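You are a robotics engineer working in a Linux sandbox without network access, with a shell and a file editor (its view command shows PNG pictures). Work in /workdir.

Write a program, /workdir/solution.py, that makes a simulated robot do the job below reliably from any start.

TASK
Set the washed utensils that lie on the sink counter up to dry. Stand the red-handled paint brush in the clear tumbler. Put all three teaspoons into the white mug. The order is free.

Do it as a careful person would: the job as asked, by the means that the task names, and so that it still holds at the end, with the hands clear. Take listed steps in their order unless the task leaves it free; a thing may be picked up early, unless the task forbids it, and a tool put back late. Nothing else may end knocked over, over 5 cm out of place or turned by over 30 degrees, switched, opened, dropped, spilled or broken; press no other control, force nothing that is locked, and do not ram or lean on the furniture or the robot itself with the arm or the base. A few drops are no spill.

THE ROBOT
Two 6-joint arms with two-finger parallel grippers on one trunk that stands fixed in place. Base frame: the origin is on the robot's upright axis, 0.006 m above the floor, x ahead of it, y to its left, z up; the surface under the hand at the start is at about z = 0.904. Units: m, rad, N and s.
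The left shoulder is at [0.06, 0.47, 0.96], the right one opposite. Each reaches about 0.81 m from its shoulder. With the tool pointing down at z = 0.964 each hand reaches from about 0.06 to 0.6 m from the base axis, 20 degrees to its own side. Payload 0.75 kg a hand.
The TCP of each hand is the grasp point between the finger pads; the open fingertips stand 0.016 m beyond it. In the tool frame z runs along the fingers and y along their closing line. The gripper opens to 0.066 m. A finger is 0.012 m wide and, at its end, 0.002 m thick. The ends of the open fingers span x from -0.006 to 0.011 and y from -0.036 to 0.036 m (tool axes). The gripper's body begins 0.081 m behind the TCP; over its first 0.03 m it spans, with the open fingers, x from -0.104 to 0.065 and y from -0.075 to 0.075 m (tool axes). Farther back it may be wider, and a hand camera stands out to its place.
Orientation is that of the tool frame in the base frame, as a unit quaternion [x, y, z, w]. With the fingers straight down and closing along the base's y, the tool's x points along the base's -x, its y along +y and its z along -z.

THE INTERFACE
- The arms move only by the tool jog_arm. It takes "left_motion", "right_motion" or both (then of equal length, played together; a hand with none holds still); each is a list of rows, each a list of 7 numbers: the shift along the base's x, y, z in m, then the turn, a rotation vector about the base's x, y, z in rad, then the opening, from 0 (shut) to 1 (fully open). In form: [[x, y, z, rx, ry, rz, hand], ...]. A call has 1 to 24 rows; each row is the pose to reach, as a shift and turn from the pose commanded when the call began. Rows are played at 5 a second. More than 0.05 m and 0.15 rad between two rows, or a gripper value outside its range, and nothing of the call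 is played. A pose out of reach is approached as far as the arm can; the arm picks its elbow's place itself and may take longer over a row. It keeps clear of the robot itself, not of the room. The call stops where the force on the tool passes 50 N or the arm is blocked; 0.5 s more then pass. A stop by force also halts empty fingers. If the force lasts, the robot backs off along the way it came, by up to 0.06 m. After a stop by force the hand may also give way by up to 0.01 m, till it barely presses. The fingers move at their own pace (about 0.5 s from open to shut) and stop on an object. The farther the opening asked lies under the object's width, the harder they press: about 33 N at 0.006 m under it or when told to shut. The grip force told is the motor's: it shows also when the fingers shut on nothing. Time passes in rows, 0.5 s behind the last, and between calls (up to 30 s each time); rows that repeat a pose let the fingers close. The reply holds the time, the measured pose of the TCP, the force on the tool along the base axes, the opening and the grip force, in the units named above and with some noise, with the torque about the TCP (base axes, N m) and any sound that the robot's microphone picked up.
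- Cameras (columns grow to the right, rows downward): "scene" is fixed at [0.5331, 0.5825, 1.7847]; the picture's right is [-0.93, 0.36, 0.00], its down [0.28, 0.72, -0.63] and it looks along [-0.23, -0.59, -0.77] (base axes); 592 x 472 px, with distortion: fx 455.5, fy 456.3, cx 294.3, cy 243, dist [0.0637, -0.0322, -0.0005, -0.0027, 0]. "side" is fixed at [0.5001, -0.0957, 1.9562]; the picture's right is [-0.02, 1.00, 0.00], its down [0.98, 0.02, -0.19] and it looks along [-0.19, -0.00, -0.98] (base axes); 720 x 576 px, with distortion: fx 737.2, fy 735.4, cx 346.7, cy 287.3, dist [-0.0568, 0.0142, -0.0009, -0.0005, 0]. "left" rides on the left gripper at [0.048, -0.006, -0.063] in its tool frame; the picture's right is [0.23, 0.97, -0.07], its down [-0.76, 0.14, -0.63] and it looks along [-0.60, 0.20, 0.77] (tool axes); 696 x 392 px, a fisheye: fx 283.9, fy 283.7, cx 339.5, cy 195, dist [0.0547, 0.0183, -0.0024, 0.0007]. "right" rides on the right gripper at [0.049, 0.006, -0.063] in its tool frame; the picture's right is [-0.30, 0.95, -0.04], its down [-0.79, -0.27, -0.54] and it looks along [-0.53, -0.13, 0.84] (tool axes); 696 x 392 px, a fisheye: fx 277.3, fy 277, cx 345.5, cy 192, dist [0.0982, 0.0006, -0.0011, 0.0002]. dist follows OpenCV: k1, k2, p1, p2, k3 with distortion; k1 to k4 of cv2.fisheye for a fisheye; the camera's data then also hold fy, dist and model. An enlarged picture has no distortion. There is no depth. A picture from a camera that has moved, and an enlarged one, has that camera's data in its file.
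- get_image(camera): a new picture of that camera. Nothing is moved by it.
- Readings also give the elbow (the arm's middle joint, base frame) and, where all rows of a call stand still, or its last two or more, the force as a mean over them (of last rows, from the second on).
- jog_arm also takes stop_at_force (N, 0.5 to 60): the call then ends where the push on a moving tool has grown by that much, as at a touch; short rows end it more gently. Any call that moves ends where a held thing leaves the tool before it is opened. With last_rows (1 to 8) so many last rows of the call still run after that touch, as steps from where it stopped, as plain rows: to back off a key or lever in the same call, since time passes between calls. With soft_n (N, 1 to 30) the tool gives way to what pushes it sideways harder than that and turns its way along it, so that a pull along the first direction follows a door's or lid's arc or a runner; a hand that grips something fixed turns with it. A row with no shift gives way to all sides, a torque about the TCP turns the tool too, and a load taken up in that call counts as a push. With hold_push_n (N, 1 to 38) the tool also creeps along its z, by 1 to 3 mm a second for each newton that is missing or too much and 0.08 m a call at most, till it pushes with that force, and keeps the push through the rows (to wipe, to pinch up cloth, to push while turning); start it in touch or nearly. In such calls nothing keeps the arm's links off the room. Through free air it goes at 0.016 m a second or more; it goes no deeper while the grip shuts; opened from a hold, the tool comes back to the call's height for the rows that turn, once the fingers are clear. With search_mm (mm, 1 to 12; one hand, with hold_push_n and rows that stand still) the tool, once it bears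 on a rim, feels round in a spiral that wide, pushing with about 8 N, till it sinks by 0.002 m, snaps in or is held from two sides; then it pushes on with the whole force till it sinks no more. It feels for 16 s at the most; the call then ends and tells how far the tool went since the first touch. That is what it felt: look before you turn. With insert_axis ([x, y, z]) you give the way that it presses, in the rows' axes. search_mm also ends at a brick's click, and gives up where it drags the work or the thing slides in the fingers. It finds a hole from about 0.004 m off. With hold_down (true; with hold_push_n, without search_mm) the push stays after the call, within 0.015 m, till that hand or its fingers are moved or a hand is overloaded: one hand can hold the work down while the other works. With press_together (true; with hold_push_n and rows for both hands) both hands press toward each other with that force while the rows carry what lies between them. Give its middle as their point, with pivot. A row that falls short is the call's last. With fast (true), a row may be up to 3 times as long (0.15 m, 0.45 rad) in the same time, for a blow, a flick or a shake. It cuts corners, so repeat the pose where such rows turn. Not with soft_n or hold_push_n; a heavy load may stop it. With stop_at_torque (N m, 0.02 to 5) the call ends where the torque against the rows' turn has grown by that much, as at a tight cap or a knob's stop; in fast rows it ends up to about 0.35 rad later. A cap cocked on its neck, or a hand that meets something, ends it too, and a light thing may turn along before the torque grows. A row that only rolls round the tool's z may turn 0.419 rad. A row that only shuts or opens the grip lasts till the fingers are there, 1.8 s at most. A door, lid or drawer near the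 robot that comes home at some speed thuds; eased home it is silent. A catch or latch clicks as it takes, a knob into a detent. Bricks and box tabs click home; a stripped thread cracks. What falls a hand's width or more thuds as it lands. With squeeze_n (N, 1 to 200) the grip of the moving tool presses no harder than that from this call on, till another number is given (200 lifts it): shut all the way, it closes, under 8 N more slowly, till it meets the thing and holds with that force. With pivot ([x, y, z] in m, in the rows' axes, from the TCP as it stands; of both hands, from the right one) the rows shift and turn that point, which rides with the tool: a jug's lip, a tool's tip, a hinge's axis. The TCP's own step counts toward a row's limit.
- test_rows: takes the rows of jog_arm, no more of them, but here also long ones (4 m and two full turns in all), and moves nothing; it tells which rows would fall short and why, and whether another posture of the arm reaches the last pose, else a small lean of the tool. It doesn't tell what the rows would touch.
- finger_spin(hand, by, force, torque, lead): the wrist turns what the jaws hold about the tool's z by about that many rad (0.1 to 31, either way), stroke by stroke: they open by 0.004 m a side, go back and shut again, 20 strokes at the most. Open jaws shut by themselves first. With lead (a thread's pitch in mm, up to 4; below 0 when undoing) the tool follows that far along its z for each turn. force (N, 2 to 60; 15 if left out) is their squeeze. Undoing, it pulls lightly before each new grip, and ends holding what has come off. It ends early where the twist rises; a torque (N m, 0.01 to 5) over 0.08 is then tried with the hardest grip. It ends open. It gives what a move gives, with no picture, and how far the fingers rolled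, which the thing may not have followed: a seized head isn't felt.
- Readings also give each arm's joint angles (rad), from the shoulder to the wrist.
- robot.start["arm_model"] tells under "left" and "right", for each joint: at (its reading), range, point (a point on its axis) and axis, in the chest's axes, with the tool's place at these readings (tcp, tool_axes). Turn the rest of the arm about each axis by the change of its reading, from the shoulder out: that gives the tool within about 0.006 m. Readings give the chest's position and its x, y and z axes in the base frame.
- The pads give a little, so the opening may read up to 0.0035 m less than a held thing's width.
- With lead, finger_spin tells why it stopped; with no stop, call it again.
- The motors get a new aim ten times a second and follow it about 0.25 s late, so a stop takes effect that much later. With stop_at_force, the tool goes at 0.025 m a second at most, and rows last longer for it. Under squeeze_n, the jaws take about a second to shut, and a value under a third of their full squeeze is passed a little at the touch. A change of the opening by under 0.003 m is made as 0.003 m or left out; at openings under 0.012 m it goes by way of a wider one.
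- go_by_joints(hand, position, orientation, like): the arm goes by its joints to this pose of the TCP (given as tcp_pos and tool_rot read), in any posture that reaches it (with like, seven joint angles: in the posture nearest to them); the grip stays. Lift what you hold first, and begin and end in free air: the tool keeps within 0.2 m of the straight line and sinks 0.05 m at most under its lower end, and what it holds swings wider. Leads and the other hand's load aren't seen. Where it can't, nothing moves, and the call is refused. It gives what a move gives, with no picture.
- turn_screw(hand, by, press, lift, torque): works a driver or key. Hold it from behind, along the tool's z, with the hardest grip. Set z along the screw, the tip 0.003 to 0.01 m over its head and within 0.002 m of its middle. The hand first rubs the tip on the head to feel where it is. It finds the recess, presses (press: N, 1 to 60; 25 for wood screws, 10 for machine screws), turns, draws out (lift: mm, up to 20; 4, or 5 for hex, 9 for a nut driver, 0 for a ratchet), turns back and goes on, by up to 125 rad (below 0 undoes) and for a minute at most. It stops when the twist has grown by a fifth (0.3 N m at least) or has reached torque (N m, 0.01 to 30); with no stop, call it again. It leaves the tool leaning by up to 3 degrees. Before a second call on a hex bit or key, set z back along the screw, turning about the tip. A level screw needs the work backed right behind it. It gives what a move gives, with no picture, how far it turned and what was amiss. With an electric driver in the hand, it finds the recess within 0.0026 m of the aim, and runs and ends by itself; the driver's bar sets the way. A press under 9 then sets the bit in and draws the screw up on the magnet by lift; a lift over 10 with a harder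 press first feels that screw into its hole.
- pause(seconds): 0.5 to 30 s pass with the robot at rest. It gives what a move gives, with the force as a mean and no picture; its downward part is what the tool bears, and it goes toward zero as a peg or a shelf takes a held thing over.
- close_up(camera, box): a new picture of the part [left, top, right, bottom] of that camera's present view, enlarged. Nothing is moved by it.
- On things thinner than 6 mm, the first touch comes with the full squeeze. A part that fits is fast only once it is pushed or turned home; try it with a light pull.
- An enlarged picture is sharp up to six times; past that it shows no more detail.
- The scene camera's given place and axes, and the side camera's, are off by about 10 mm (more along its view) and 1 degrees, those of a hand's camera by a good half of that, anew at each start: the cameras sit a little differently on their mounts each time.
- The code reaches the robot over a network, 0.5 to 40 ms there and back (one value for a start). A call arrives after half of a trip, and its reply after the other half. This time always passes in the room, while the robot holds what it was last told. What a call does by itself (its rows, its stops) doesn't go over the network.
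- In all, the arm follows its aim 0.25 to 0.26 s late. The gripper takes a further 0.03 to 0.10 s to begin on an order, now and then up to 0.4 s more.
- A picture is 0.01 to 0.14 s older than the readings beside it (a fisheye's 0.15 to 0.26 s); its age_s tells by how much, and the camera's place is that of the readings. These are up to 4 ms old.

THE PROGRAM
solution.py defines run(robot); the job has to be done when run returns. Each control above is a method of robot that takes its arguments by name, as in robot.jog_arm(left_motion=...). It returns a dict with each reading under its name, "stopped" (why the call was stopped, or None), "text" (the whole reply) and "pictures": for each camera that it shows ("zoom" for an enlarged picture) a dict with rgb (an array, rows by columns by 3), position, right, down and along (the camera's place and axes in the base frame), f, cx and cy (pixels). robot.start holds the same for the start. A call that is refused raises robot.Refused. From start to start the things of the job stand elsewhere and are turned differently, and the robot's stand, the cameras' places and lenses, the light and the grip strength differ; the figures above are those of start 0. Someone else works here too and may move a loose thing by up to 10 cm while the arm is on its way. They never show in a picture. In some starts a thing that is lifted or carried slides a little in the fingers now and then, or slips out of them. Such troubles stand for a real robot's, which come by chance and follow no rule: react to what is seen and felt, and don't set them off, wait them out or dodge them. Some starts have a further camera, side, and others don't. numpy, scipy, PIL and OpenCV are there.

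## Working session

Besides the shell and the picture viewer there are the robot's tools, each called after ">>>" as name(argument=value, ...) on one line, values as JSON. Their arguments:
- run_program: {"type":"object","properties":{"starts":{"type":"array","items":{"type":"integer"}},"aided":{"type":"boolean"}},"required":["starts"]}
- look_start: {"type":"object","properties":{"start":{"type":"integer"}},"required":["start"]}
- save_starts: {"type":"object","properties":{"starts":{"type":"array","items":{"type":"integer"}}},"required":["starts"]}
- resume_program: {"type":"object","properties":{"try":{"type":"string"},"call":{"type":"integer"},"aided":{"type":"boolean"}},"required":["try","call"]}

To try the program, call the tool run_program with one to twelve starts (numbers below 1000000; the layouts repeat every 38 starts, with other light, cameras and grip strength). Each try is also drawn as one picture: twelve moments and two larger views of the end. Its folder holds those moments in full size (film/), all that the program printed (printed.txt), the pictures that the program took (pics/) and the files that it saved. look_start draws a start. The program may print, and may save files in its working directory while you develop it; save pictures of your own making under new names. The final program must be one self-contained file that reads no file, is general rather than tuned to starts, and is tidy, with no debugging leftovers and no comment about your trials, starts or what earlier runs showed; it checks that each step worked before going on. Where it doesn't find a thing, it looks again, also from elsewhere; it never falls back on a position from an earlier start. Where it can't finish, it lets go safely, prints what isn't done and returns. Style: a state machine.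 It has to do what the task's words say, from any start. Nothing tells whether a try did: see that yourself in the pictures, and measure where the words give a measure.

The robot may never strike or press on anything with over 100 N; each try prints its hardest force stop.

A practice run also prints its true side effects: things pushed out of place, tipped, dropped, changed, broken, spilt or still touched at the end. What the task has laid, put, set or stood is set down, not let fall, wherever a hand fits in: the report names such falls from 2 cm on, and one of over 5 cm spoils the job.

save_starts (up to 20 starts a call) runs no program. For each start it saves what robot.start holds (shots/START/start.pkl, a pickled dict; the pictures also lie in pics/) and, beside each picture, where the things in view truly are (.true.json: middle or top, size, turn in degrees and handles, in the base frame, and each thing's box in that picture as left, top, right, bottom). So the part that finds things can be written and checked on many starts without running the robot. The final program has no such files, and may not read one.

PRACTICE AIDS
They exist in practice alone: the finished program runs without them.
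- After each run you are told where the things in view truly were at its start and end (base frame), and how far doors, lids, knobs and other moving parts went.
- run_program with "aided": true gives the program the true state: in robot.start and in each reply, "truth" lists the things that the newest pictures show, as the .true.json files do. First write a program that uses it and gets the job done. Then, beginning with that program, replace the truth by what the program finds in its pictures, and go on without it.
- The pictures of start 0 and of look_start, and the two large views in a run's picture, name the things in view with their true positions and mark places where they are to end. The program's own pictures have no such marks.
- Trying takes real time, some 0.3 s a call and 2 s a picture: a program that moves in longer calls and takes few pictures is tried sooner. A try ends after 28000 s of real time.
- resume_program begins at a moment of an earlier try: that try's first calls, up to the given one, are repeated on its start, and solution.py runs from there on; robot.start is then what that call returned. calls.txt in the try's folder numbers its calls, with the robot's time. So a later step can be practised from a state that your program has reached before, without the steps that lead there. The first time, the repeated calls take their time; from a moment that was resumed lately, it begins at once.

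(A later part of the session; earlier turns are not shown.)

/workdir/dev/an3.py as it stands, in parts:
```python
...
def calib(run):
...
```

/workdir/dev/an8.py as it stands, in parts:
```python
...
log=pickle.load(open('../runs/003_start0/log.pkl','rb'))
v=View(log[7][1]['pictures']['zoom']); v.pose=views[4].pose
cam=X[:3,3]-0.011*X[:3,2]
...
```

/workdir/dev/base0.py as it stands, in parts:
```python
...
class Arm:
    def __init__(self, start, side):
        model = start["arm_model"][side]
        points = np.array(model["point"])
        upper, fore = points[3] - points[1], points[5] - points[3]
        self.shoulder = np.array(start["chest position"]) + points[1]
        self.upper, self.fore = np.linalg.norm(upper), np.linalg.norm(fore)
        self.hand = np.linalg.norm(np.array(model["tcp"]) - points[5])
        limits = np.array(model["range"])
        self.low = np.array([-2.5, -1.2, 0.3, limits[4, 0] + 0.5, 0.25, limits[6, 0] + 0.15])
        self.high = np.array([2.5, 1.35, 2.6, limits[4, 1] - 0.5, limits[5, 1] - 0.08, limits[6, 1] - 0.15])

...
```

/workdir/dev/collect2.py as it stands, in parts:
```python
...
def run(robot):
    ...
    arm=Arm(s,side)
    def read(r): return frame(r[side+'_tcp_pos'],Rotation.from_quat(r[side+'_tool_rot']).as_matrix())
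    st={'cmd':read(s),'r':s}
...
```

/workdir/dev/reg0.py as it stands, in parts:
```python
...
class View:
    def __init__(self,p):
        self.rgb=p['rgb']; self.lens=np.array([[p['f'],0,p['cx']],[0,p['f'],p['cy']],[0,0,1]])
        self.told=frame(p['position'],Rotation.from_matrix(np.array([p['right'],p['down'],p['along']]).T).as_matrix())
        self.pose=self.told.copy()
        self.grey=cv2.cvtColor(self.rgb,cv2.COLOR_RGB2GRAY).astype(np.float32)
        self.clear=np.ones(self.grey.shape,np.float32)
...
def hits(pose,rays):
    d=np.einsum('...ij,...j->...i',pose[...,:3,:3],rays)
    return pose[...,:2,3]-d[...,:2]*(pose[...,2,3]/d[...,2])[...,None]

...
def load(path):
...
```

View /tmp/a.jpg

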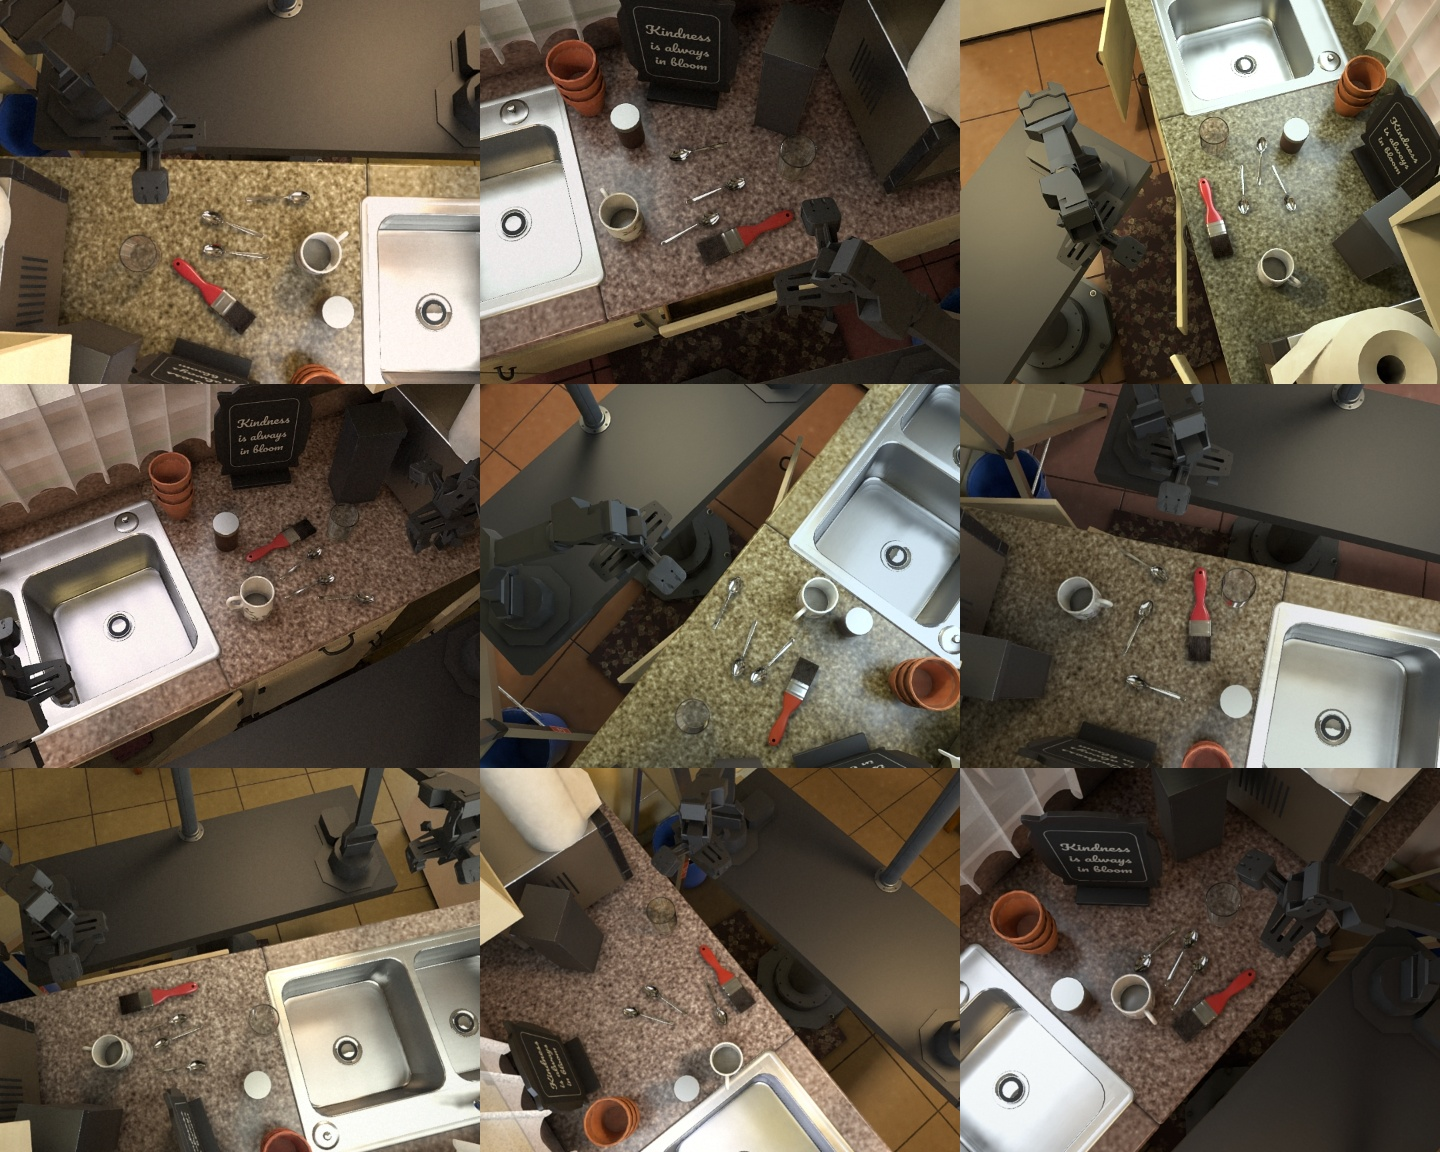

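```bash
mkdir -p /workdir/src && cd /workdir/src && cat > p1.py <<'EOF'
"""Puts the three teaspoons into the mug and stands the paint brush in the tumbler.

The hand camera surveys the counter. The stone's speckle ties its pictures together, which calibrates
the arm and shows where the counter is bare; the things themselves are found by their outlines.
Places are given in the counter frame: the base frame, raised so that the counter top is z = 0.
"""
from dataclasses import dataclass, replace
from enum import Enum, auto
from itertools import combinations, product

import cv2
import numpy as np
from scipy import ndimage, optimize
from scipy.spatial import cKDTree
from scipy.spatial.transform import Rotation

MM = 0.001
UP = np.array([0.0, 0.0, 1.0])
ROUGH_COUNTER_HEIGHT = 0.904
FULL_OPENING = 0.066
FINGERTIP = 0.016
SPOON_COUNT = 3


# ---------------------------------------------------------------- geometry

def frame(position, axes=np.eye(3)):
    """Poses (4 x 4) from positions and rotation matrices."""
    position, axes = np.asarray(position, float), np.asarray(axes, float)
    pose = np.zeros(np.broadcast_shapes(position.shape[:-1], axes.shape[:-2]) + (4, 4))
    pose[..., :3, :3], pose[..., :3, 3], pose[..., 3, 3] = axes, position, 1.0
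    return pose


def turn(axis, angle):
    """Rotation matrices about the axis "x", "y" or "z"."""
    angle = np.asarray(angle, float)
    k = "xyz".index(axis)
    i, j = (k + 1) % 3, (k + 2) % 3
    axes = np.zeros(angle.shape + (3, 3))
    axes[..., k, k] = 1.0
    axes[..., i, i] = axes[..., j, j] = np.cos(angle)
    axes[..., j, i], axes[..., i, j] = np.sin(angle), -np.sin(angle)
    return axes


def nudge(six):
    """Poses from a shift and a rotation vector."""
    six = np.asarray(six, float)
    return frame(six[..., :3], Rotation.from_rotvec(six[..., 3:]).as_matrix())


def place(pose, points):
    """A list of points, carried by each of the poses."""
    return points @ np.swapaxes(pose[..., :3, :3], -1, -2) + pose[..., None, :3, 3]


def vector(x, y, z):
    return np.stack(np.broadcast_arrays(x, y, z), -1).astype(float)


def length(v):
    return np.linalg.norm(v, axis=-1)


def unit(v):
    return v / length(v)[..., None]


def compass(angle):
    return vector(np.cos(angle), np.sin(angle), 0.0)


def blur(image, sigma):
    return cv2.GaussianBlur(image, (0, 0), sigma)


def disc(radius):
    return cv2.getStructuringElement(cv2.MORPH_ELLIPSE, (2 * radius + 1, 2 * radius + 1))


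class Grid:
    """A square raster over the counter: columns run along x, rows along y."""

    def __init__(self, centre, half, cell):
        self.centre, self.half, self.cell = np.asarray(centre, float)[:2], half, cell
        self.size = int(round(2 * half / cell))
        self.origin = self.centre - half

    def coarser(self, factor):
        return Grid(self.centre, self.half, self.cell * factor)

    def cells(self, points):
        return (points[..., :2] - self.origin) / self.cell

    def points(self, cells=None):
        if cells is None:
            cells = np.stack(np.meshgrid(np.arange(self.size), np.arange(self.size)), -1)
        xy = self.origin + np.asarray(cells) * self.cell
        return vector(xy[..., 0], xy[..., 1], 0.0)


# ---------------------------------------------------------------- the robot's build

class Arm:
    """Kinematics. Joints: heading, upper arm's lean, elbow, forearm roll, wrist pitch, tool roll."""

    def __init__(self, start, side):
        model = start["arm_model"][side]
        points, limits = np.array(model["point"]), np.array(model["range"])
        self.side = side
        self.counter_height = ROUGH_COUNTER_HEIGHT
        self.root = np.array(start["chest position"]) + points[1]
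        self.upper, self.fore = length(points[3] - points[1]), length(points[5] - points[3])
        self.hand = length(np.array(model["tcp"]) - points[5])
        self.low = np.array([-2.0, -1.0, 0.33, limits[4, 0] + 0.5, 0.3, limits[6, 0] + 0.2])
        self.high = np.array([2.0, 1.35, 2.5, limits[4, 1] - 0.5, limits[5, 1] - 0.14, limits[6, 1] - 0.2])

    @property
    def shoulder(self):
        return self.root - self.counter_height * UP

    def from_base(self, pose):
        return frame(-self.counter_height * UP) @ pose

    def links(self, q):
        """Elbow, wrist and tool pose."""
        heading = turn("z", q[..., 0])
        elbow = self.shoulder + self.upper * (heading @ turn("y", q[..., 1]))[..., 2]
        forearm = heading @ turn("y", q[..., 1] + q[..., 2])
        wrist = elbow + self.fore * forearm[..., 2]
        axes = forearm @ turn("z", q[..., 3]) @ turn("y", q[..., 4]) @ turn("z", q[..., 5])
        return elbow, wrist, frame(wrist + self.hand * axes[..., 2], axes)

    def tool(self, q):
        return self.links(q)[2]

    def joints(self, tool):
        wrist = tool[..., :3, 3] - self.hand * tool[..., :3, 2] - self.shoulder
        span = length(wrist)
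        heading = np.arctan2(wrist[..., 1], wrist[..., 0])
        bend = np.arccos(np.clip((span**2 - self.upper**2 - self.fore**2) / (2 * self.upper * self.fore), -1, 1))
        lean = np.arccos(wrist[..., 2] / span)
        lean = lean - np.arctan2(self.fore * np.sin(bend), self.upper + self.fore * np.cos(bend))
        rest = np.swapaxes(turn("z", heading) @ turn("y", lean + bend), -1, -2) @ tool[..., :3, :3]
        twist = np.arctan2(rest[..., 1, 2], rest[..., 0, 2])
        pitch = np.arccos(np.clip(rest[..., 2, 2], -1, 1))
        roll = np.arctan2(rest[..., 2, 1], -rest[..., 2, 0])
        return np.stack([heading, lean, bend, twist, pitch, roll], -1)

    def slack(self, q):
        """Angle left to the nearest joint limit; negative for a pose out of reach."""
        return np.minimum(q - self.low, self.high - q).min(-1)


def finger_points(opening):
    """Points on the edges of the two tapering fingers, in the tool frame."""
    back = np.linspace(0.0, 0.06, 13)
    edges = [vector(x, opening / 2 + y, FINGERTIP - back)
             for x in (-0.002 - 0.123 * back, 0.008 + 0.266 * back) for y in (0.0, 0.003 + 0.32 * back)]
    return np.array([np.vstack(edges) * [1, sign, 1] for sign in (1, -1)])


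def box_points(x, y, z):
    """Points on the faces of a box whose spans are given in mm."""
    ticks = [np.linspace(low, high, int((high - low) / 22) + 2) for low, high in (x, y, z)]
    points = np.array(list(product(*ticks)))
    return MM * points[((points == points.min(0)) | (points == points.max(0))).any(1)]


GRIPPER_BODY = np.vstack([
    box_points((-32, 32), (-75, 75), (-100, -72)),
    box_points((-115, -60), (-23, 23), (-145, -94)),
    box_points((40, 70), (-20, 20), (-88, -56)),
    box_points((-35, 35), (-35, 35), (-240, -115)),
])


def hand_points(opening):
    half = opening / 2 / MM
    root = box_points((-15, 30), (half - 10, half + 40), (-81, -44))
    return np.vstack([*finger_points(opening), root, root * [1, -1, 1], GRIPPER_BODY])
EOF
cat > p2.py <<'EOF'


# ---------------------------------------------------------------- pictures and calibration

def camera_pose(picture):
    axes = np.array([picture["right"], picture["down"], picture["along"]]).T
    return frame(picture["position"], Rotation.from_matrix(axes).as_matrix())


def tool_pose(readings, side):
    return frame(readings[side + "_tcp_pos"], Rotation.from_quat(readings[side + "_tool_rot"]).as_matrix())


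def edge_field(image):
    """Direction of the local edges as cosine and sine of the doubled angle, whatever their contrast."""
    smooth = blur(image.astype(np.float32), 0.8)
    gx, gy = cv2.Scharr(smooth, -1, 1, 0) / 32, cv2.Scharr(smooth, -1, 0, 1) / 32
    xx, yy, xy = (cv2.transform(g, np.full((1, 3), 1 / 3)) for g in (gx * gx, gy * gy, gx * gy))
    return np.dstack([yy - xx, -2 * xy]) / (xx + yy + 2.0)[..., None]


class View:
    """An undistorted picture with the pose of its camera."""

    def __init__(self, camera, picture):
        self.camera, self.rgb = camera, np.asarray(picture["rgb"])
        self.lens = np.array([[picture["f"], 0, picture["cx"]], [0, picture["f"], picture["cy"]], [0, 0, 1]])
        self.told = camera_pose(picture)
        self.pose = frame(-ROUGH_COUNTER_HEIGHT * UP) @ self.told
        self.clear = np.ones(self.rgb.shape[:2], np.float32)
        self.edges = blur(edge_field(self.rgb), 1.0)

    def project(self, points):
        local = (points - self.pose[:3, 3]) @ (self.pose[:3, :3] @ self.lens.T)
        return np.clip(local[..., :2] / np.maximum(local[..., 2:], 1e-4), -9999, 9999).astype(np.float32)

    def sights(self, points):
        """Directions to the points in the camera's axes."""
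        return unit((points - self.pose[:3, 3]) @ self.pose[:3, :3])

    def hide(self, points):
        """Leaves out what lies behind a convex body."""
        cv2.fillConvexPoly(self.clear, cv2.convexHull(self.project(points).astype(np.int32)), 0)
        self.edges *= self.clear[..., None]

    def flat(self, image, grid, height=0.0):
        """The image as it would look from above if all that it shows lay at this height."""
        plane = np.array([[grid.cell, 0, grid.origin[0]], [0, grid.cell, grid.origin[1]], [0, 0, height]])
        plane[:, 2] -= self.pose[:3, 3]
        return cv2.warpPerspective(image, self.lens @ self.pose[:3, :3].T @ plane, (grid.size, grid.size),
                                   flags=cv2.INTER_LINEAR | cv2.WARP_INVERSE_MAP)

    def covers(self, grid, height=0.0):
        """The cells that the picture shows from steeply enough."""
        rows, columns = np.ogrid[:self.clear.shape[0], :self.clear.shape[1]]
        x, y = (columns - self.lens[0, 2]) / self.lens[0, 0], (rows - self.lens[1, 2]) / self.lens[1, 1]
        rise = (x * self.pose[2, 0] + y * self.pose[2, 1] + self.pose[2, 2]) / np.sqrt(x * x + y * y + 1)
        return (self.flat(self.clear * (rise < -0.3), grid, height) > 0.99).astype(np.float32)

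    def speckle(self, grid):
        """The stone's pattern from above, freed of light and shade; zero where it isn't seen."""
        seen, mm = self.covers(grid), MM / grid.cell
        grey = self.flat(cv2.cvtColor(self.rgb, cv2.COLOR_RGB2GRAY).astype(np.float32), grid)

        def mean(image, sigma):
            return blur(image * seen, sigma * mm) / (blur(seen, sigma * mm) + 1e-6)

        band = (mean(grey, 1) - mean(grey, 4)) * seen
        return np.clip(band / np.sqrt(mean(band * band, 6) + 2.0), -2.5, 2.5)


def match_patches(first, second, half, reach, count):
    """Cells of the first pattern, and the cells where their surroundings recur in the second."""
    side, rim = 2 * half + 1, half + reach
    usable = (cv2.blur(first * first, (side, side)) > 0.4) & (cv2.blur(second * second, (side, side)) > 0.2)
    usable = usable[rim:-rim, rim:-rim]
    gap = max(int(np.sqrt(usable.sum() / count)), half)
    pairs = []
    for r, c in np.argwhere(usable[::gap, ::gap]) * gap + rim:
        fit = cv2.matchTemplate(second[r - rim:r + rim + 1, c - rim:c + rim + 1],
                                first[r - half:r + half + 1, c - half:c + half + 1], cv2.TM_CCOEFF_NORMED)
        _, top, _, (u, v) = cv2.minMaxLoc(fit)
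        if top > 0.45 and 0 < u < 2 * reach and 0 < v < 2 * reach:
            before, after = fit[[v, v - 1], [u - 1, u]], fit[[v, v + 1], [u + 1, u]]
            peak = (after - before) / (2 * (2 * top - after - before) + 1e-9)
            pairs.append([[c, r], peak + [c + u - reach, r + v - reach]])
    if len(pairs) >= 10:
        pairs = np.array(pairs)
        agree = cv2.findHomography(pairs[:, 0], pairs[:, 1], cv2.RANSAC, 1.5)[1].ravel() > 0
        if agree.sum() >= 10:
            return pairs[agree, 0], pairs[agree, 1]
    return np.zeros((2, 0, 2))


class Calibration:
    """Joint offsets, camera mounts and counter height that make all pictures agree on the counter."""

    JOINT_SPREAD = [0.001, 0.005, 0.005, 0.05, 0.05, 0.05]
    MOUNT_SPREAD = [0.006] * 3 + [0.007] * 3
    FIXED_SPREAD = [0.01, 0.01, 0.02] + [0.017] * 3
    HEIGHT_SPREAD = 0.015

    def __init__(self, start, arm, fixed_cameras):
        self.arm, self.cameras = arm, [arm.side] + fixed_cameras
        self.mount = np.linalg.inv(tool_pose(start, arm.side)) @ camera_pose(start["pictures"][arm.side])
        self.spread = np.array([self.HEIGHT_SPREAD] + self.JOINT_SPREAD + self.MOUNT_SPREAD
                               + self.FIXED_SPREAD * len(fixed_cameras))
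        self.values = np.zeros(len(self.spread))
        self.shots, self.ties = [], {}

    @property
    def offsets(self):
        return self.values[1:7]

    def tools(self, told, values):
        """True tool poses at the told poses of the hand camera."""
        q = self.arm.joints(self.arm.from_base(told @ np.linalg.inv(self.mount)))
        rise = self.arm.counter_height - ROUGH_COUNTER_HEIGHT - values[0]
        return frame(rise * UP) @ self.arm.tool(q + values[1:7])

    def poses(self, values):
        """True camera poses of all shots."""
        camera, told = (np.array(column) for column in zip(*self.shots))
        poses = frame(-(ROUGH_COUNTER_HEIGHT + values[0]) * UP) @ told
        poses[camera == 0] = self.tools(told[camera == 0], values) @ self.mount
        return poses @ nudge(values[7:].reshape(-1, 6))[camera]

    def enter(self, view):
        view.number = len(self.shots)
        self.shots.append((self.cameras.index(view.camera), view.told))
        view.pose = self.poses(self.values)[-1]

    def improve(self, views, grid, rough):
        """Ties the views together by their speckle, searching widely while the calibration is rough."""
        stages = [(grid.coarser(1.6), 10, 35, 100), (grid, 11, 6, 40)] if rough else []
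        for raster, half, reach, count in stages + [(grid, 11, 4, 40)]:
            patterns = [(view, view.speckle(raster)) for view in views]
            for (one, first), (other, second) in combinations(patterns, 2):
                here, there = match_patches(first, second, half, reach, count)
                self.ties[one.number, other.number] = np.stack(
                    [one.sights(raster.points(here)), other.sights(raster.points(there))], 1)
            self.solve()
            poses = self.poses(self.values)
            for view in views:
                view.pose = poses[view.number]

    def solve(self):
        shots = np.repeat(list(self.ties), [len(rays) for rays in self.ties.values()], 0)
        sights = np.concatenate(list(self.ties.values()))

        def misfit(scaled):
            poses = self.poses(scaled * self.spread)[shots]
            rays = np.einsum("...ij,...j->...i", poses[..., :3, :3], sights)
            hits = poses[..., :2, 3] - rays[..., :2] * (poses[..., 2, 3] / rays[..., 2])[..., None]
            gaps = (hits[:, 0] - hits[:, 1]).ravel() / (1.5 * MM)
            return np.r_[gaps / (1 + gaps**2) ** 0.25, scaled]

        self.values = optimize.least_squares(misfit, self.values / self.spread, max_nfev=25).x * self.spread
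        self.arm.counter_height = ROUGH_COUNTER_HEIGHT + self.values[0]
EOF
cat > /workdir/dev/t1.py <<'EOF'
import pickle,time,sys
exec(open('/workdir/src/p1.py').read()+open('/workdir/src/p2.py').read())
np.set_printoptions(precision=4,suppress=True,linewidth=200)
def load4(run,pick=None,fixed=('scene','side')):
    log=pickle.load(open(f'/workdir/runs/{run}/log.pkl','rb')); s=log[0][1]
    side=log[-1][1]['cam']; arm=Arm(s,side); cal=Calibration(s,arm,list(fixed))
    br=[t for t in s['truth'] if 'brush' in t['name']][0]
    grid=Grid(br['centre'],0.5,0.00125)
    def mk(i):
        d=log[1+i][1]; v=View(d['cam'],d['pic']); cal.enter(v)
        if 'read' in d:
            for f in finger_points(d['read'][side+'_opening']): v.hide(place(cal.tools(v.told,cal.values),f))
        return v
    views=[mk(i) for i in ([4,9,10] if len(fixed)==2 else [4,10])]
    for more,rough in (([],True),([24,25,26,27],True),([11,13,17,19,28,29],False)):
        t=time.time(); views+=[mk(i) for i in more]; cal.improve(views,grid,rough)
        print(f'{time.time()-t:.1f}s',sum(map(len,cal.ties.values())),round(arm.counter_height-br['foot_top_z'][0],4),cal.values[1:13])
    return s,arm,cal,grid,views
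if __name__=='__main__':
    for r in (0,1,3,5):
        s,arm,cal,grid,views=load4(f'004_start{r}',fixed=('scene',))
        pickle.dump((s,arm,cal,grid,views),open(f'/tmp/v{r}.pkl','wb'))
EOF
cd /workdir/dev && python3 t1.py && python3 -c "
from an3 import *
for r in (0,1,3,5): calib(f'004_start{r}')"
```

```text
0.2s 23 0.0052 [ 0.      0.0005  0.0005  0.0396  0.0438 -0.0162 -0.0004 -0.0005  0.0005  0.001  -0.0002 -0.0004]
1.0s 413 -0.0004 [-0.0003  0.0001  0.0048  0.0423  0.0377 -0.0437 -0.0067 -0.0041  0.0022  0.0042 -0.0045 -0.0033]
1.1s 1875 -0.0009 [-0.0004 -0.0008  0.0062  0.0416  0.0356 -0.0448 -0.0065 -0.0042  0.0033  0.0042 -0.0051 -0.0037]
0.2s 22 -0.0035 [-0.      0.0005  0.0004  0.0437  0.0082  0.0736 -0.0004 -0.0012  0.0015  0.0019 -0.0006  0.0015]
1.0s 427 -0.0015 [-0.0001 -0.0033  0.0051  0.0491  0.005   0.0754 -0.0031 -0.0025 -0.0024 -0.0029 -0.0036 -0.0009]
1.1s 1942 -0.0017 [-0.0001 -0.0037  0.0062  0.0479  0.0043  0.0746 -0.0032 -0.0026 -0.002  -0.003  -0.0034 -0.0007]
0.2s 19 -0.0037 [-0.     -0.0003 -0.0003 -0.0298  0.0075  0.0092 -0.0002  0.001  -0.0015  0.0004 -0.0003 -0.    ]
1.1s 368 0.0017 [-0.     -0.0014 -0.0024 -0.0349  0.0002  0.0121 -0.0016 -0.0027 -0.0095  0.0019  0.0083  0.0069]
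1.1s 1783 0.0015 [ 0.     -0.0026  0.0011 -0.0354 -0.0011  0.0128 -0.0016 -0.0028 -0.0093  0.0019  0.0086  0.0072]
0.2s 23 -0.0078 [-0.     -0.0005 -0.0004  0.0122  0.0215  0.0693 -0.0007  0.0012 -0.0025  0.0008 -0.0006  0.0012]
1.0s 373 -0.0007 [-0.0003 -0.0016  0.0036  0.0195  0.0283  0.0661  0.0009  0.0007 -0.0158 -0.0059  0.0024  0.0041]
1.1s 1632 -0.0006 [-0.0003 -0.001   0.0029  0.0194  0.0288  0.0656  0.0009  0.0007 -0.0159 -0.0063  0.0023  0.004 ]
004_start0 dz 0.0002 X [ 0.004 -0.006  0.005  0.005  0.005 -0.001] off [-0.     0.001  0.003  0.038  0.036 -0.046]
004_start1 dz -0.0016 X [ 0.004 -0.002 -0.001  0.004 -0.002  0.002] off [ 0.    -0.     0.003  0.052  0.006  0.075]
004_start3 dz 0.0034 X [ 0.008 -0.002 -0.006 -0.01   0.005  0.   ] off [ 0.    -0.008  0.006 -0.04   0.002  0.013]
004_start5 dz -0.0016 X [ 0.008  0.004 -0.013 -0.002 -0.008  0.001] off [-0.     0.005 -0.001  0.02   0.03   0.065]
```

```bash
cd /workdir/src && sed -i 's/MOUNT_SPREAD = \[0.006\] \* 3 + /MOUNT_SPREAD = [0.005, 0.005, 0.01] + /' p2.py && cd ../dev && cat > t2.py <<'EOF'
from t1 import *
def agreement(views, grid):
    patterns = [view.speckle(grid) for view in views]
    total = sum(patterns); window = 4 * MM / grid.cell
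    out=[]
    for p in patterns:
        o=total-p
        out.append((blur(p*o,window)/np.sqrt((blur(p*p,window)+0.1)*(blur(o*o,window)+0.1)))[::2,::2])
    return np.array(out)
rows=[]
for r in (0,5,3):
    s,arm,cal,grid,views=pickle.load(open(f'/tmp/v{r}.pkl','rb'))
    A=agreement(views,grid); g=grid.coarser(2)
    top=np.sort(A,0)[-2]
    t=time.time()
    best=np.zeros((g.size,g.size),np.float32)
    for h in np.arange(0.082,0.1,0.003):
        F=sum(v.flat(v.edges,g,h) for v in views)
        tot=0; cnt=0
        for v in views:
            c=v.covers(g,h); tot=tot+edge_field(v.flat(v.rgb,g,h))*c[...,None]; cnt=cnt+c
        F=tot/(cnt[...,None]+1)
        for rad in (0.031,0.037,0.04):
            y,x=np.mgrid[-20:21,-20:21]*g.cell; w=np.exp(-0.5*((np.hypot(x,y)-rad)/0.0015)**2); w/=w.sum(); a=2*np.arctan2(y,x)
            best=np.maximum(best,-cv2.filter2D(F[...,0],-1,w*np.cos(a))-cv2.filter2D(F[...,1],-1,w*np.sin(a)))
    print(time.time()-t)
    pk=np.argwhere((best==ndimage.maximum_filter(best,21))&(best>0.1)); pk=sorted(pk,key=lambda p:-best[tuple(p)])[:6]
    print([(g.points(p[::-1])[:2].round(2).tolist(),round(float(best[tuple(p)]),2)) for p in pk])
    bare=sum((blur(a,2)>0.55)*1.0 for a in A)
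    rows.append(np.hstack([views[0].flat(views[0].rgb,g)[...,::-1]]+[np.dstack([np.clip(x,0,1)*255]*3) for x in (top,bare/4,best*2)]))
cv2.imwrite('/tmp/a.jpg',np.vstack(rows))
EOF
python3 t2.py
```

```text
1.2888545989990234
[([0.42, 0.06], 0.71), ([0.53, 0.1], 0.62), ([0.43, -0.29], 0.43), ([0.68, 0.05], 0.34), ([0.28, 0.31], 0.24), ([0.43, 0.19], 0.23)]
0.9342093467712402
[([0.41, 0.02], 0.67), ([0.61, 0.01], 0.62), ([0.51, -0.28], 0.48), ([0.43, 0.29], 0.27), ([0.17, -0.5], 0.26), ([0.16, -0.26], 0.24)]
0.9035530090332031
[([0.62, 0.49], 0.75), ([0.5, 0.83], 0.69), ([0.32, 0.72], 0.42), ([0.57, 1.0], 0.28), ([0.22, 0.33], 0.27), ([0.32, 0.08], 0.26)][ WARN:0@4.916] global loadsave.cpp:1063 imwrite_ Unsupported depth image for selected encoder is fallbacked to CV_8U.
```

View /tmp/a.jpg

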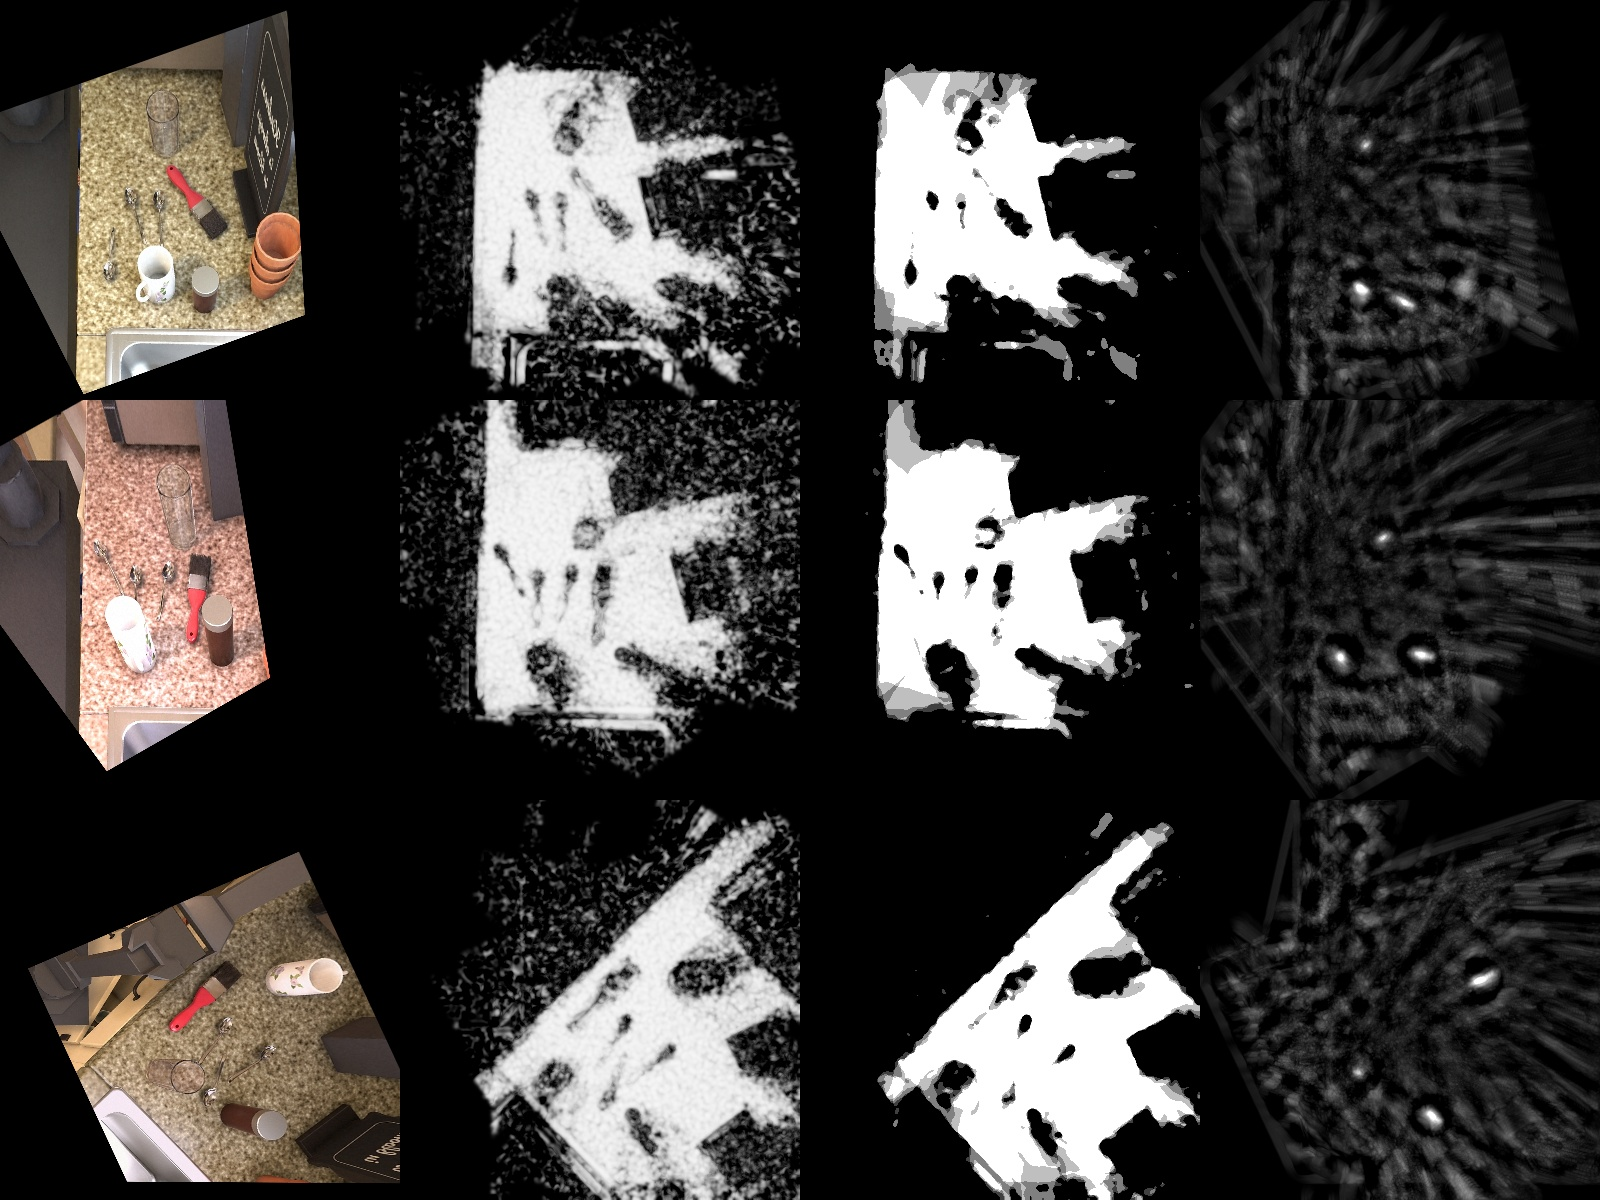

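```bash
cd /workdir/src && cat > p3.py <<'EOF'


# ---------------------------------------------------------------- the things

def segments(line):
    """The ends of a polyline's pieces, pair by pair."""
    return np.repeat(line, 2, -2)[..., 1:-1, :]


@dataclass(frozen=True)
class Grip:
    at: float           # place along the utensil
    lower_end: int      # the end that goes into the vessel: 1 for the head, -1 for the handle
    cost: float


class Shape:
    """A kind of utensil as it lies, with x from its handle to its head. The profile is given in mm."""

    def __init__(self, name, vessel, along, half_width, height, size_spread, grips):
        self.name, self.vessel, self.size_spread, self.grips = name, vessel, size_spread, grips
        self.profile = MM * np.array([along, half_width, height], float)
        self.half_length = self.profile[0, -1]
        side = self.profile.T
        ring = np.vstack([side, side[::-1] * [1, -1, 1], side[:1]])
        run = np.r_[0, np.cumsum(length(np.diff(ring, axis=0)))]
        self.points = np.stack([np.interp(np.linspace(0, run[-1], 81), run, column) for column in ring.T], -1)

    def section(self, at):
        """Width and height at a place along the utensil."""
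        return 2 * np.interp(at, *self.profile[:2]), np.interp(at, *self.profile[::2])


SPOON = Shape(
    "teaspoon", "mug",
    along=[-70, -66, -56, -44, -30, -15, 0, 10, 18, 23, 26, 29, 33, 39, 46, 54, 61, 66, 70],
    half_width=[1.2, 4.3, 4.1, 3.9, 3.6, 2.7, 1.9, 1.7, 1.6, 2.9, 4.5, 8, 11.5, 13.8, 14.2, 13.2, 10.5, 7.5, 1.5],
    height=[1.5, 2, 2.5, 3, 4.7, 8, 11.5, 13, 13.5, 12, 10, 9.5, 9, 9, 9, 9.5, 9.7, 9.5, 9.5],
    size_spread=0.0,
    grips=[Grip(-0.022, 1, 0.0), Grip(-0.012, 1, 0.3), Grip(0.012, -1, 1.5)])

BRUSH = Shape(
    "paint brush", "tumbler",
    along=[-103, -100, -92, -75, -55, -28, -15, 0, 13, 48, 100, 103],
    half_width=[2, 7, 12, 14, 12.5, 9.5, 11.5, 19, 23, 23.5, 24, 22],
    height=[12, 12, 12, 12, 12, 12, 12, 12, 13, 14, 12, 11],
    size_spread=0.08,
    grips=[Grip(0.028, -1, 0.0), Grip(-0.028, -1, 1.5)])


@dataclass(eq=False)
class Utensil:
    """A utensil; the pose of one that is held is given in the tool frame."""
    shape: Shape
    pose: np.ndarray
    size: float = 1.0

    @property
    def points(self):
        return place(self.pose, self.shape.points * self.size)


@dataclass(eq=False)
class Vessel:
    name: str
    centre: np.ndarray
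    radius: float
    height: float


CIRCLE = compass(np.linspace(0, 2 * np.pi, 49))


def rim_lines(trials):
    """Circles from rows of x, y, height and radius."""
    return trials[..., None, :3] + trials[..., None, 3:] * CIRCLE


# ---------------------------------------------------------------- finding things

def sample(image, pixels):
    return cv2.remap(image, pixels, None, cv2.INTER_LINEAR)


def outline_score(views, lines):
    """How well each polyline follows edges in the views: about 0 by chance, 1 at the best."""
    total, seen = 0.0, 0.0
    for view in views:
        pixels = view.project(lines)
        middle, (dx, dy) = (pixels[:, 1:] + pixels[:, :-1]) / 2, np.moveaxis(np.diff(pixels, axis=1), -1, 0)
        edges = sample(view.edges, middle)
        along = (edges[..., 0] * (dx * dx - dy * dy) + edges[..., 1] * 2 * dx * dy) / (dx * dx + dy * dy + 1e-6)
        total, seen = total + along.mean(1), seen + sample(view.clear, middle).mean(1)
    return total / np.maximum(seen, 0.4 * len(views))


def fit_outline(views, lines, start, spread):
    """Searches around the start for the values whose outline fits best; gives them and their score."""
    random, best = np.random.default_rng(0), np.asarray(start, float)
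    for shrink in 0.55 ** np.arange(5):
        trials = np.vstack([best, best + shrink * random.uniform(-1, 1, (100 * len(best), len(best))) * spread])
        scores = outline_score(views, lines(trials))
        best = trials[scores.argmax()]
    return best, scores.max()


def fit_lying(views, utensil, reach):
    def poses(trials):
        return utensil.pose @ frame(vector(trials[..., 0], trials[..., 1], 0), turn("z", trials[..., 2]))

    def lines(trials):
        return place(poses(trials), utensil.shape.points * trials[:, 3, None, None])

    best, score = fit_outline(views, lines, [0, 0, 0, utensil.size], [reach, reach, 0.08, utensil.shape.size_spread])
    return Utensil(utensil.shape, poses(best), best[3]), score


def peaks(image, apart, least, most):
    """Row and column of the highest local maxima."""
    found = np.argwhere((image == ndimage.maximum_filter(image, apart)) & (image > least))
    return found[np.argsort(-image[tuple(found.T)])][:most]


class EdgeMap:
    """The edges that the views have in common, layer by layer above the counter."""

    def __init__(self, views, grid):
        self.views, self.grid, self.layers = views, grid, {}

    def layer(self, height):
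        if height not in self.layers:
            seen = [view.covers(self.grid, height)[..., None] for view in self.views]
            edges = [edge_field(view.flat(view.rgb, self.grid, height)) for view in self.views]
            self.layers[height] = sum(e * s for e, s in zip(edges, seen)) / (sum(seen) + 1)
        return self.layers[height]

    def scan(self, line, height):
        """The score of a level outline with its origin at each cell."""
        half = int(np.abs(line[:, :2]).max() / self.grid.cell) + 1
        columns, rows = np.round((line[1:, :2] + line[:-1, :2]) / 2 / self.grid.cell).astype(int).T + half
        angles = 2 * np.arctan2(*np.diff(line, axis=0).T[1::-1])
        score = 0.0
        for channel, weights in enumerate((np.cos(angles), np.sin(angles))):
            kernel = np.zeros((2 * half + 1, 2 * half + 1), np.float32)
            np.add.at(kernel, (rows, columns), weights / len(weights))
            score = score + cv2.filter2D(self.layer(height)[..., channel], -1, kernel)
        return score


def contrast(image, line, cell):
    """At each cell: the image's mean inside an outline, less its mean in a band around it."""
    band = int(0.012 / cell)
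    half = int(np.abs(line[:, :2]).max() / cell) + band + 1
    inside = np.zeros((2 * half + 1, 2 * half + 1), np.float32)
    cv2.fillPoly(inside, [np.round(line[:, :2] / cell + half).astype(np.int32)], 1.0)
    around = cv2.dilate(inside, disc(band)) - cv2.dilate(inside, disc(band // 3))
    return cv2.filter2D(image, -1, inside / inside.sum() - around / around.sum())


def redness(rgb):
    """Near 1 for a pure red, 0 for terracotta and everything paler."""
    red, green, blue = np.moveaxis(rgb.astype(np.float32), -1, 0)
    return np.clip((red - 2.0 * green + 0.5 * np.minimum(blue, green)) / (red + 30) * 2 - 0.2, 0, 1)


YAWS = np.radians(np.arange(0, 360, 6))
EOF
cd ../dev && cat > t3.py <<'EOF'
from t1 import *
exec(open('/workdir/src/p3.py').read())
def agreement(views, grid):
    patterns = [view.speckle(grid) for view in views]
    total = sum(patterns); window = 4 * MM / grid.cell
    out=[]
    for p in patterns:
        o=total-p
        out.append((blur(p*o,window)/np.sqrt((blur(p*p,window)+0.1)*(blur(o*o,window)+0.1)))[::2,::2])
    return np.array(out)
rows=[]; crops=[]
for r in (0,1,5,3):
    s,arm,cal,grid,views=pickle.load(open(f'/tmp/v{r}.pkl','rb'))
    A=agreement(views,grid); g=grid.coarser(2); top=np.clip(np.sort(A,0)[-3:].mean(0),0,1)
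    E=EdgeMap(views,g)
    red=sum(v.flat(redness(v.rgb),g,0.012)*v.covers(g) for v in views)/(sum(v.covers(g) for v in views)+1)
    row=[]
    for sh in (SPOON,BRUSH):
        t=time.time()
        L=[sh.points@turn('z',y).T for y in YAWS]
        e=np.array([E.scan(l,0.008) for l in L])
        n=np.array([contrast(1-top,l,g.cell) if sh is SPOON else contrast(red,l[sh.points[:,0]<0.013],g.cell) for l in L])
        sc=e+n; best=sc.max(0); row.append(best); t1=time.time()
        for rr,c in peaks(best,15,0.15,6 if sh is SPOON else 2):
            k=sc[:,rr,c].argmax(); u,score=fit_lying(views,Utensil(sh,frame(g.points([c,rr]),turn('z',YAWS[k]))),0.006)
            tr=min([t for t in s['truth'] if sh.name[-5:] in t['name']],key=lambda t:length(t['centre'][:2]-u.pose[:2,3]))
            yaw=np.degrees(np.arctan2(u.pose[1,0],u.pose[0,0]))
            print(sh.name,f'e{e[k,rr,c]:.2f} n{n[k,rr,c]:.2f} fit{score:.2f} size{u.size:.3f}',((u.pose[:2,3]-tr['centre'][:2])*1e3).round(1),round((yaw-tr['yaw']+180)%360-180,1))
            if sh is BRUSH and len(crops)<=2*len(rows):
              for v in (views[7],views[9]):
                a,b=np.meshgrid(np.arange(-.12,.12,.0003),np.arange(-.036,.036,.0003))
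                im=sample(v.rgb,v.project(place(u.pose,vector(a,b,0.012))))[...,::-1].copy()
                for p in sh.points*u.size: cv2.circle(im,(int((p[0]+.12)/.0003),int((p[1]+.036)/.0003)),1,(0,255,0))
                crops.append(im[:240,:800])
        print(t1-t,time.time()-t1)
    rows.append(np.dstack([np.clip(row[0],0,1)*255]*3))
cv2.imwrite('/tmp/a.jpg',np.vstack([np.hstack(rows)]+[np.hstack(crops[i:i+2]) for i in (0,2,4)]).astype(np.uint8))
EOF
python3 t3.py
```

```text
teaspoon e0.41 n0.41 fit0.61 size1.000 [-15.1   6.2] 0.8
teaspoon e0.51 n0.18 fit0.47 size1.000 [ 63.9 -65.8] 143.8
teaspoon e0.41 n0.26 fit0.24 size1.000 [-26.1 301.4] -3.1
teaspoon e0.29 n0.35 fit0.39 size1.000 [188.7 -43.7] -4.8
teaspoon e0.33 n0.30 fit0.41 size1.000 [195.6 -20.9] 166.2
teaspoon e0.37 n0.26 fit0.57 size1.000 [-13.9   4.2] 0.9
1.2863407135009766 0.38019895553588867
paint brush e0.61 n0.48 fit0.72 size1.008 [-16.3   6.5] 0.1
paint brush e0.34 n0.35 fit0.39 size0.887 [-63.  -47.3] 172.4
1.6416561603546143 0.13715243339538574
teaspoon e0.52 n0.18 fit0.51 size1.000 [-119.8  -78.4] 19.2
teaspoon e0.50 n0.18 fit0.49 size1.000 [130.6  38.6] -19.0
teaspoon e0.45 n0.19 fit0.48 size1.000 [-98.1 -74.3] -5.5
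teaspoon e0.40 n0.24 fit0.63 size1.000 [-8.8  9.9] 1.7
teaspoon e0.41 n0.22 fit0.48 size1.000 [115.3 430.9] 170.4
teaspoon e0.38 n0.23 fit0.23 size1.000 [-201.9 -155.7] 174.0
1.2405483722686768 0.3938934803009033
paint brush e0.58 n0.40 fit0.68 size1.047 [-7.   6.9] 0.3
paint brush e0.29 n0.32 fit0.27 size0.941 [ 12.1 -71.4] -178.2
1.6439425945281982 0.14533591270446777
teaspoon e0.42 n0.36 fit0.60 size1.000 [-8.7  2.4] 0.6
teaspoon e0.38 n0.25 fit0.56 size1.000 [-8.5  3.7] 0.2
teaspoon e0.44 n0.17 fit0.40 size1.000 [132.5 313.9] -92.6
teaspoon e0.44 n0.17 fit0.37 size1.000 [ 91.9 313.5] -90.8
teaspoon e0.41 n0.19 fit0.46 size1.000 [72.2 54.1] 2.1
teaspoon e0.31 n0.27 fit0.59 size1.000 [-8.4  3.6] 0.4
1.2441105842590332 0.3857307434082031
paint brush e0.56 n0.35 fit0.67 size1.012 [-10.6   5.4] 1.0
paint brush e0.29 n0.32 fit0.39 size0.982 [-15.2  88.3] 171.2
1.6080458164215088 0.13590598106384277
teaspoon e0.49 n0.16 fit0.48 size1.000 [-67.  -87.4] 16.1
teaspoon e0.37 n0.26 fit0.60 size1.000 [ 2.  -5.4] -0.6
teaspoon e0.41 n0.22 fit0.26 size1.000 [-288.2   54.8] 24.8
teaspoon e0.41 n0.18 fit0.64 size1.000 [ 3.5 -5.1] -1.0
teaspoon e0.34 n0.24 fit0.40 size1.000 [-101.7  187.4] 112.7
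teaspoon e0.33 n0.23 fit0.26 size1.000 [ -39.1 -206.6] 1.0
1.2301146984100342 0.3976707458496094
paint brush e0.56 n0.50 fit0.72 size1.045 [-2.3 -3.1] -1.1
paint brush e0.29 n0.40 fit0.33 size0.874 [-47.4  47.7] 172.0
1.6595053672790527 0.15765595436096191
```

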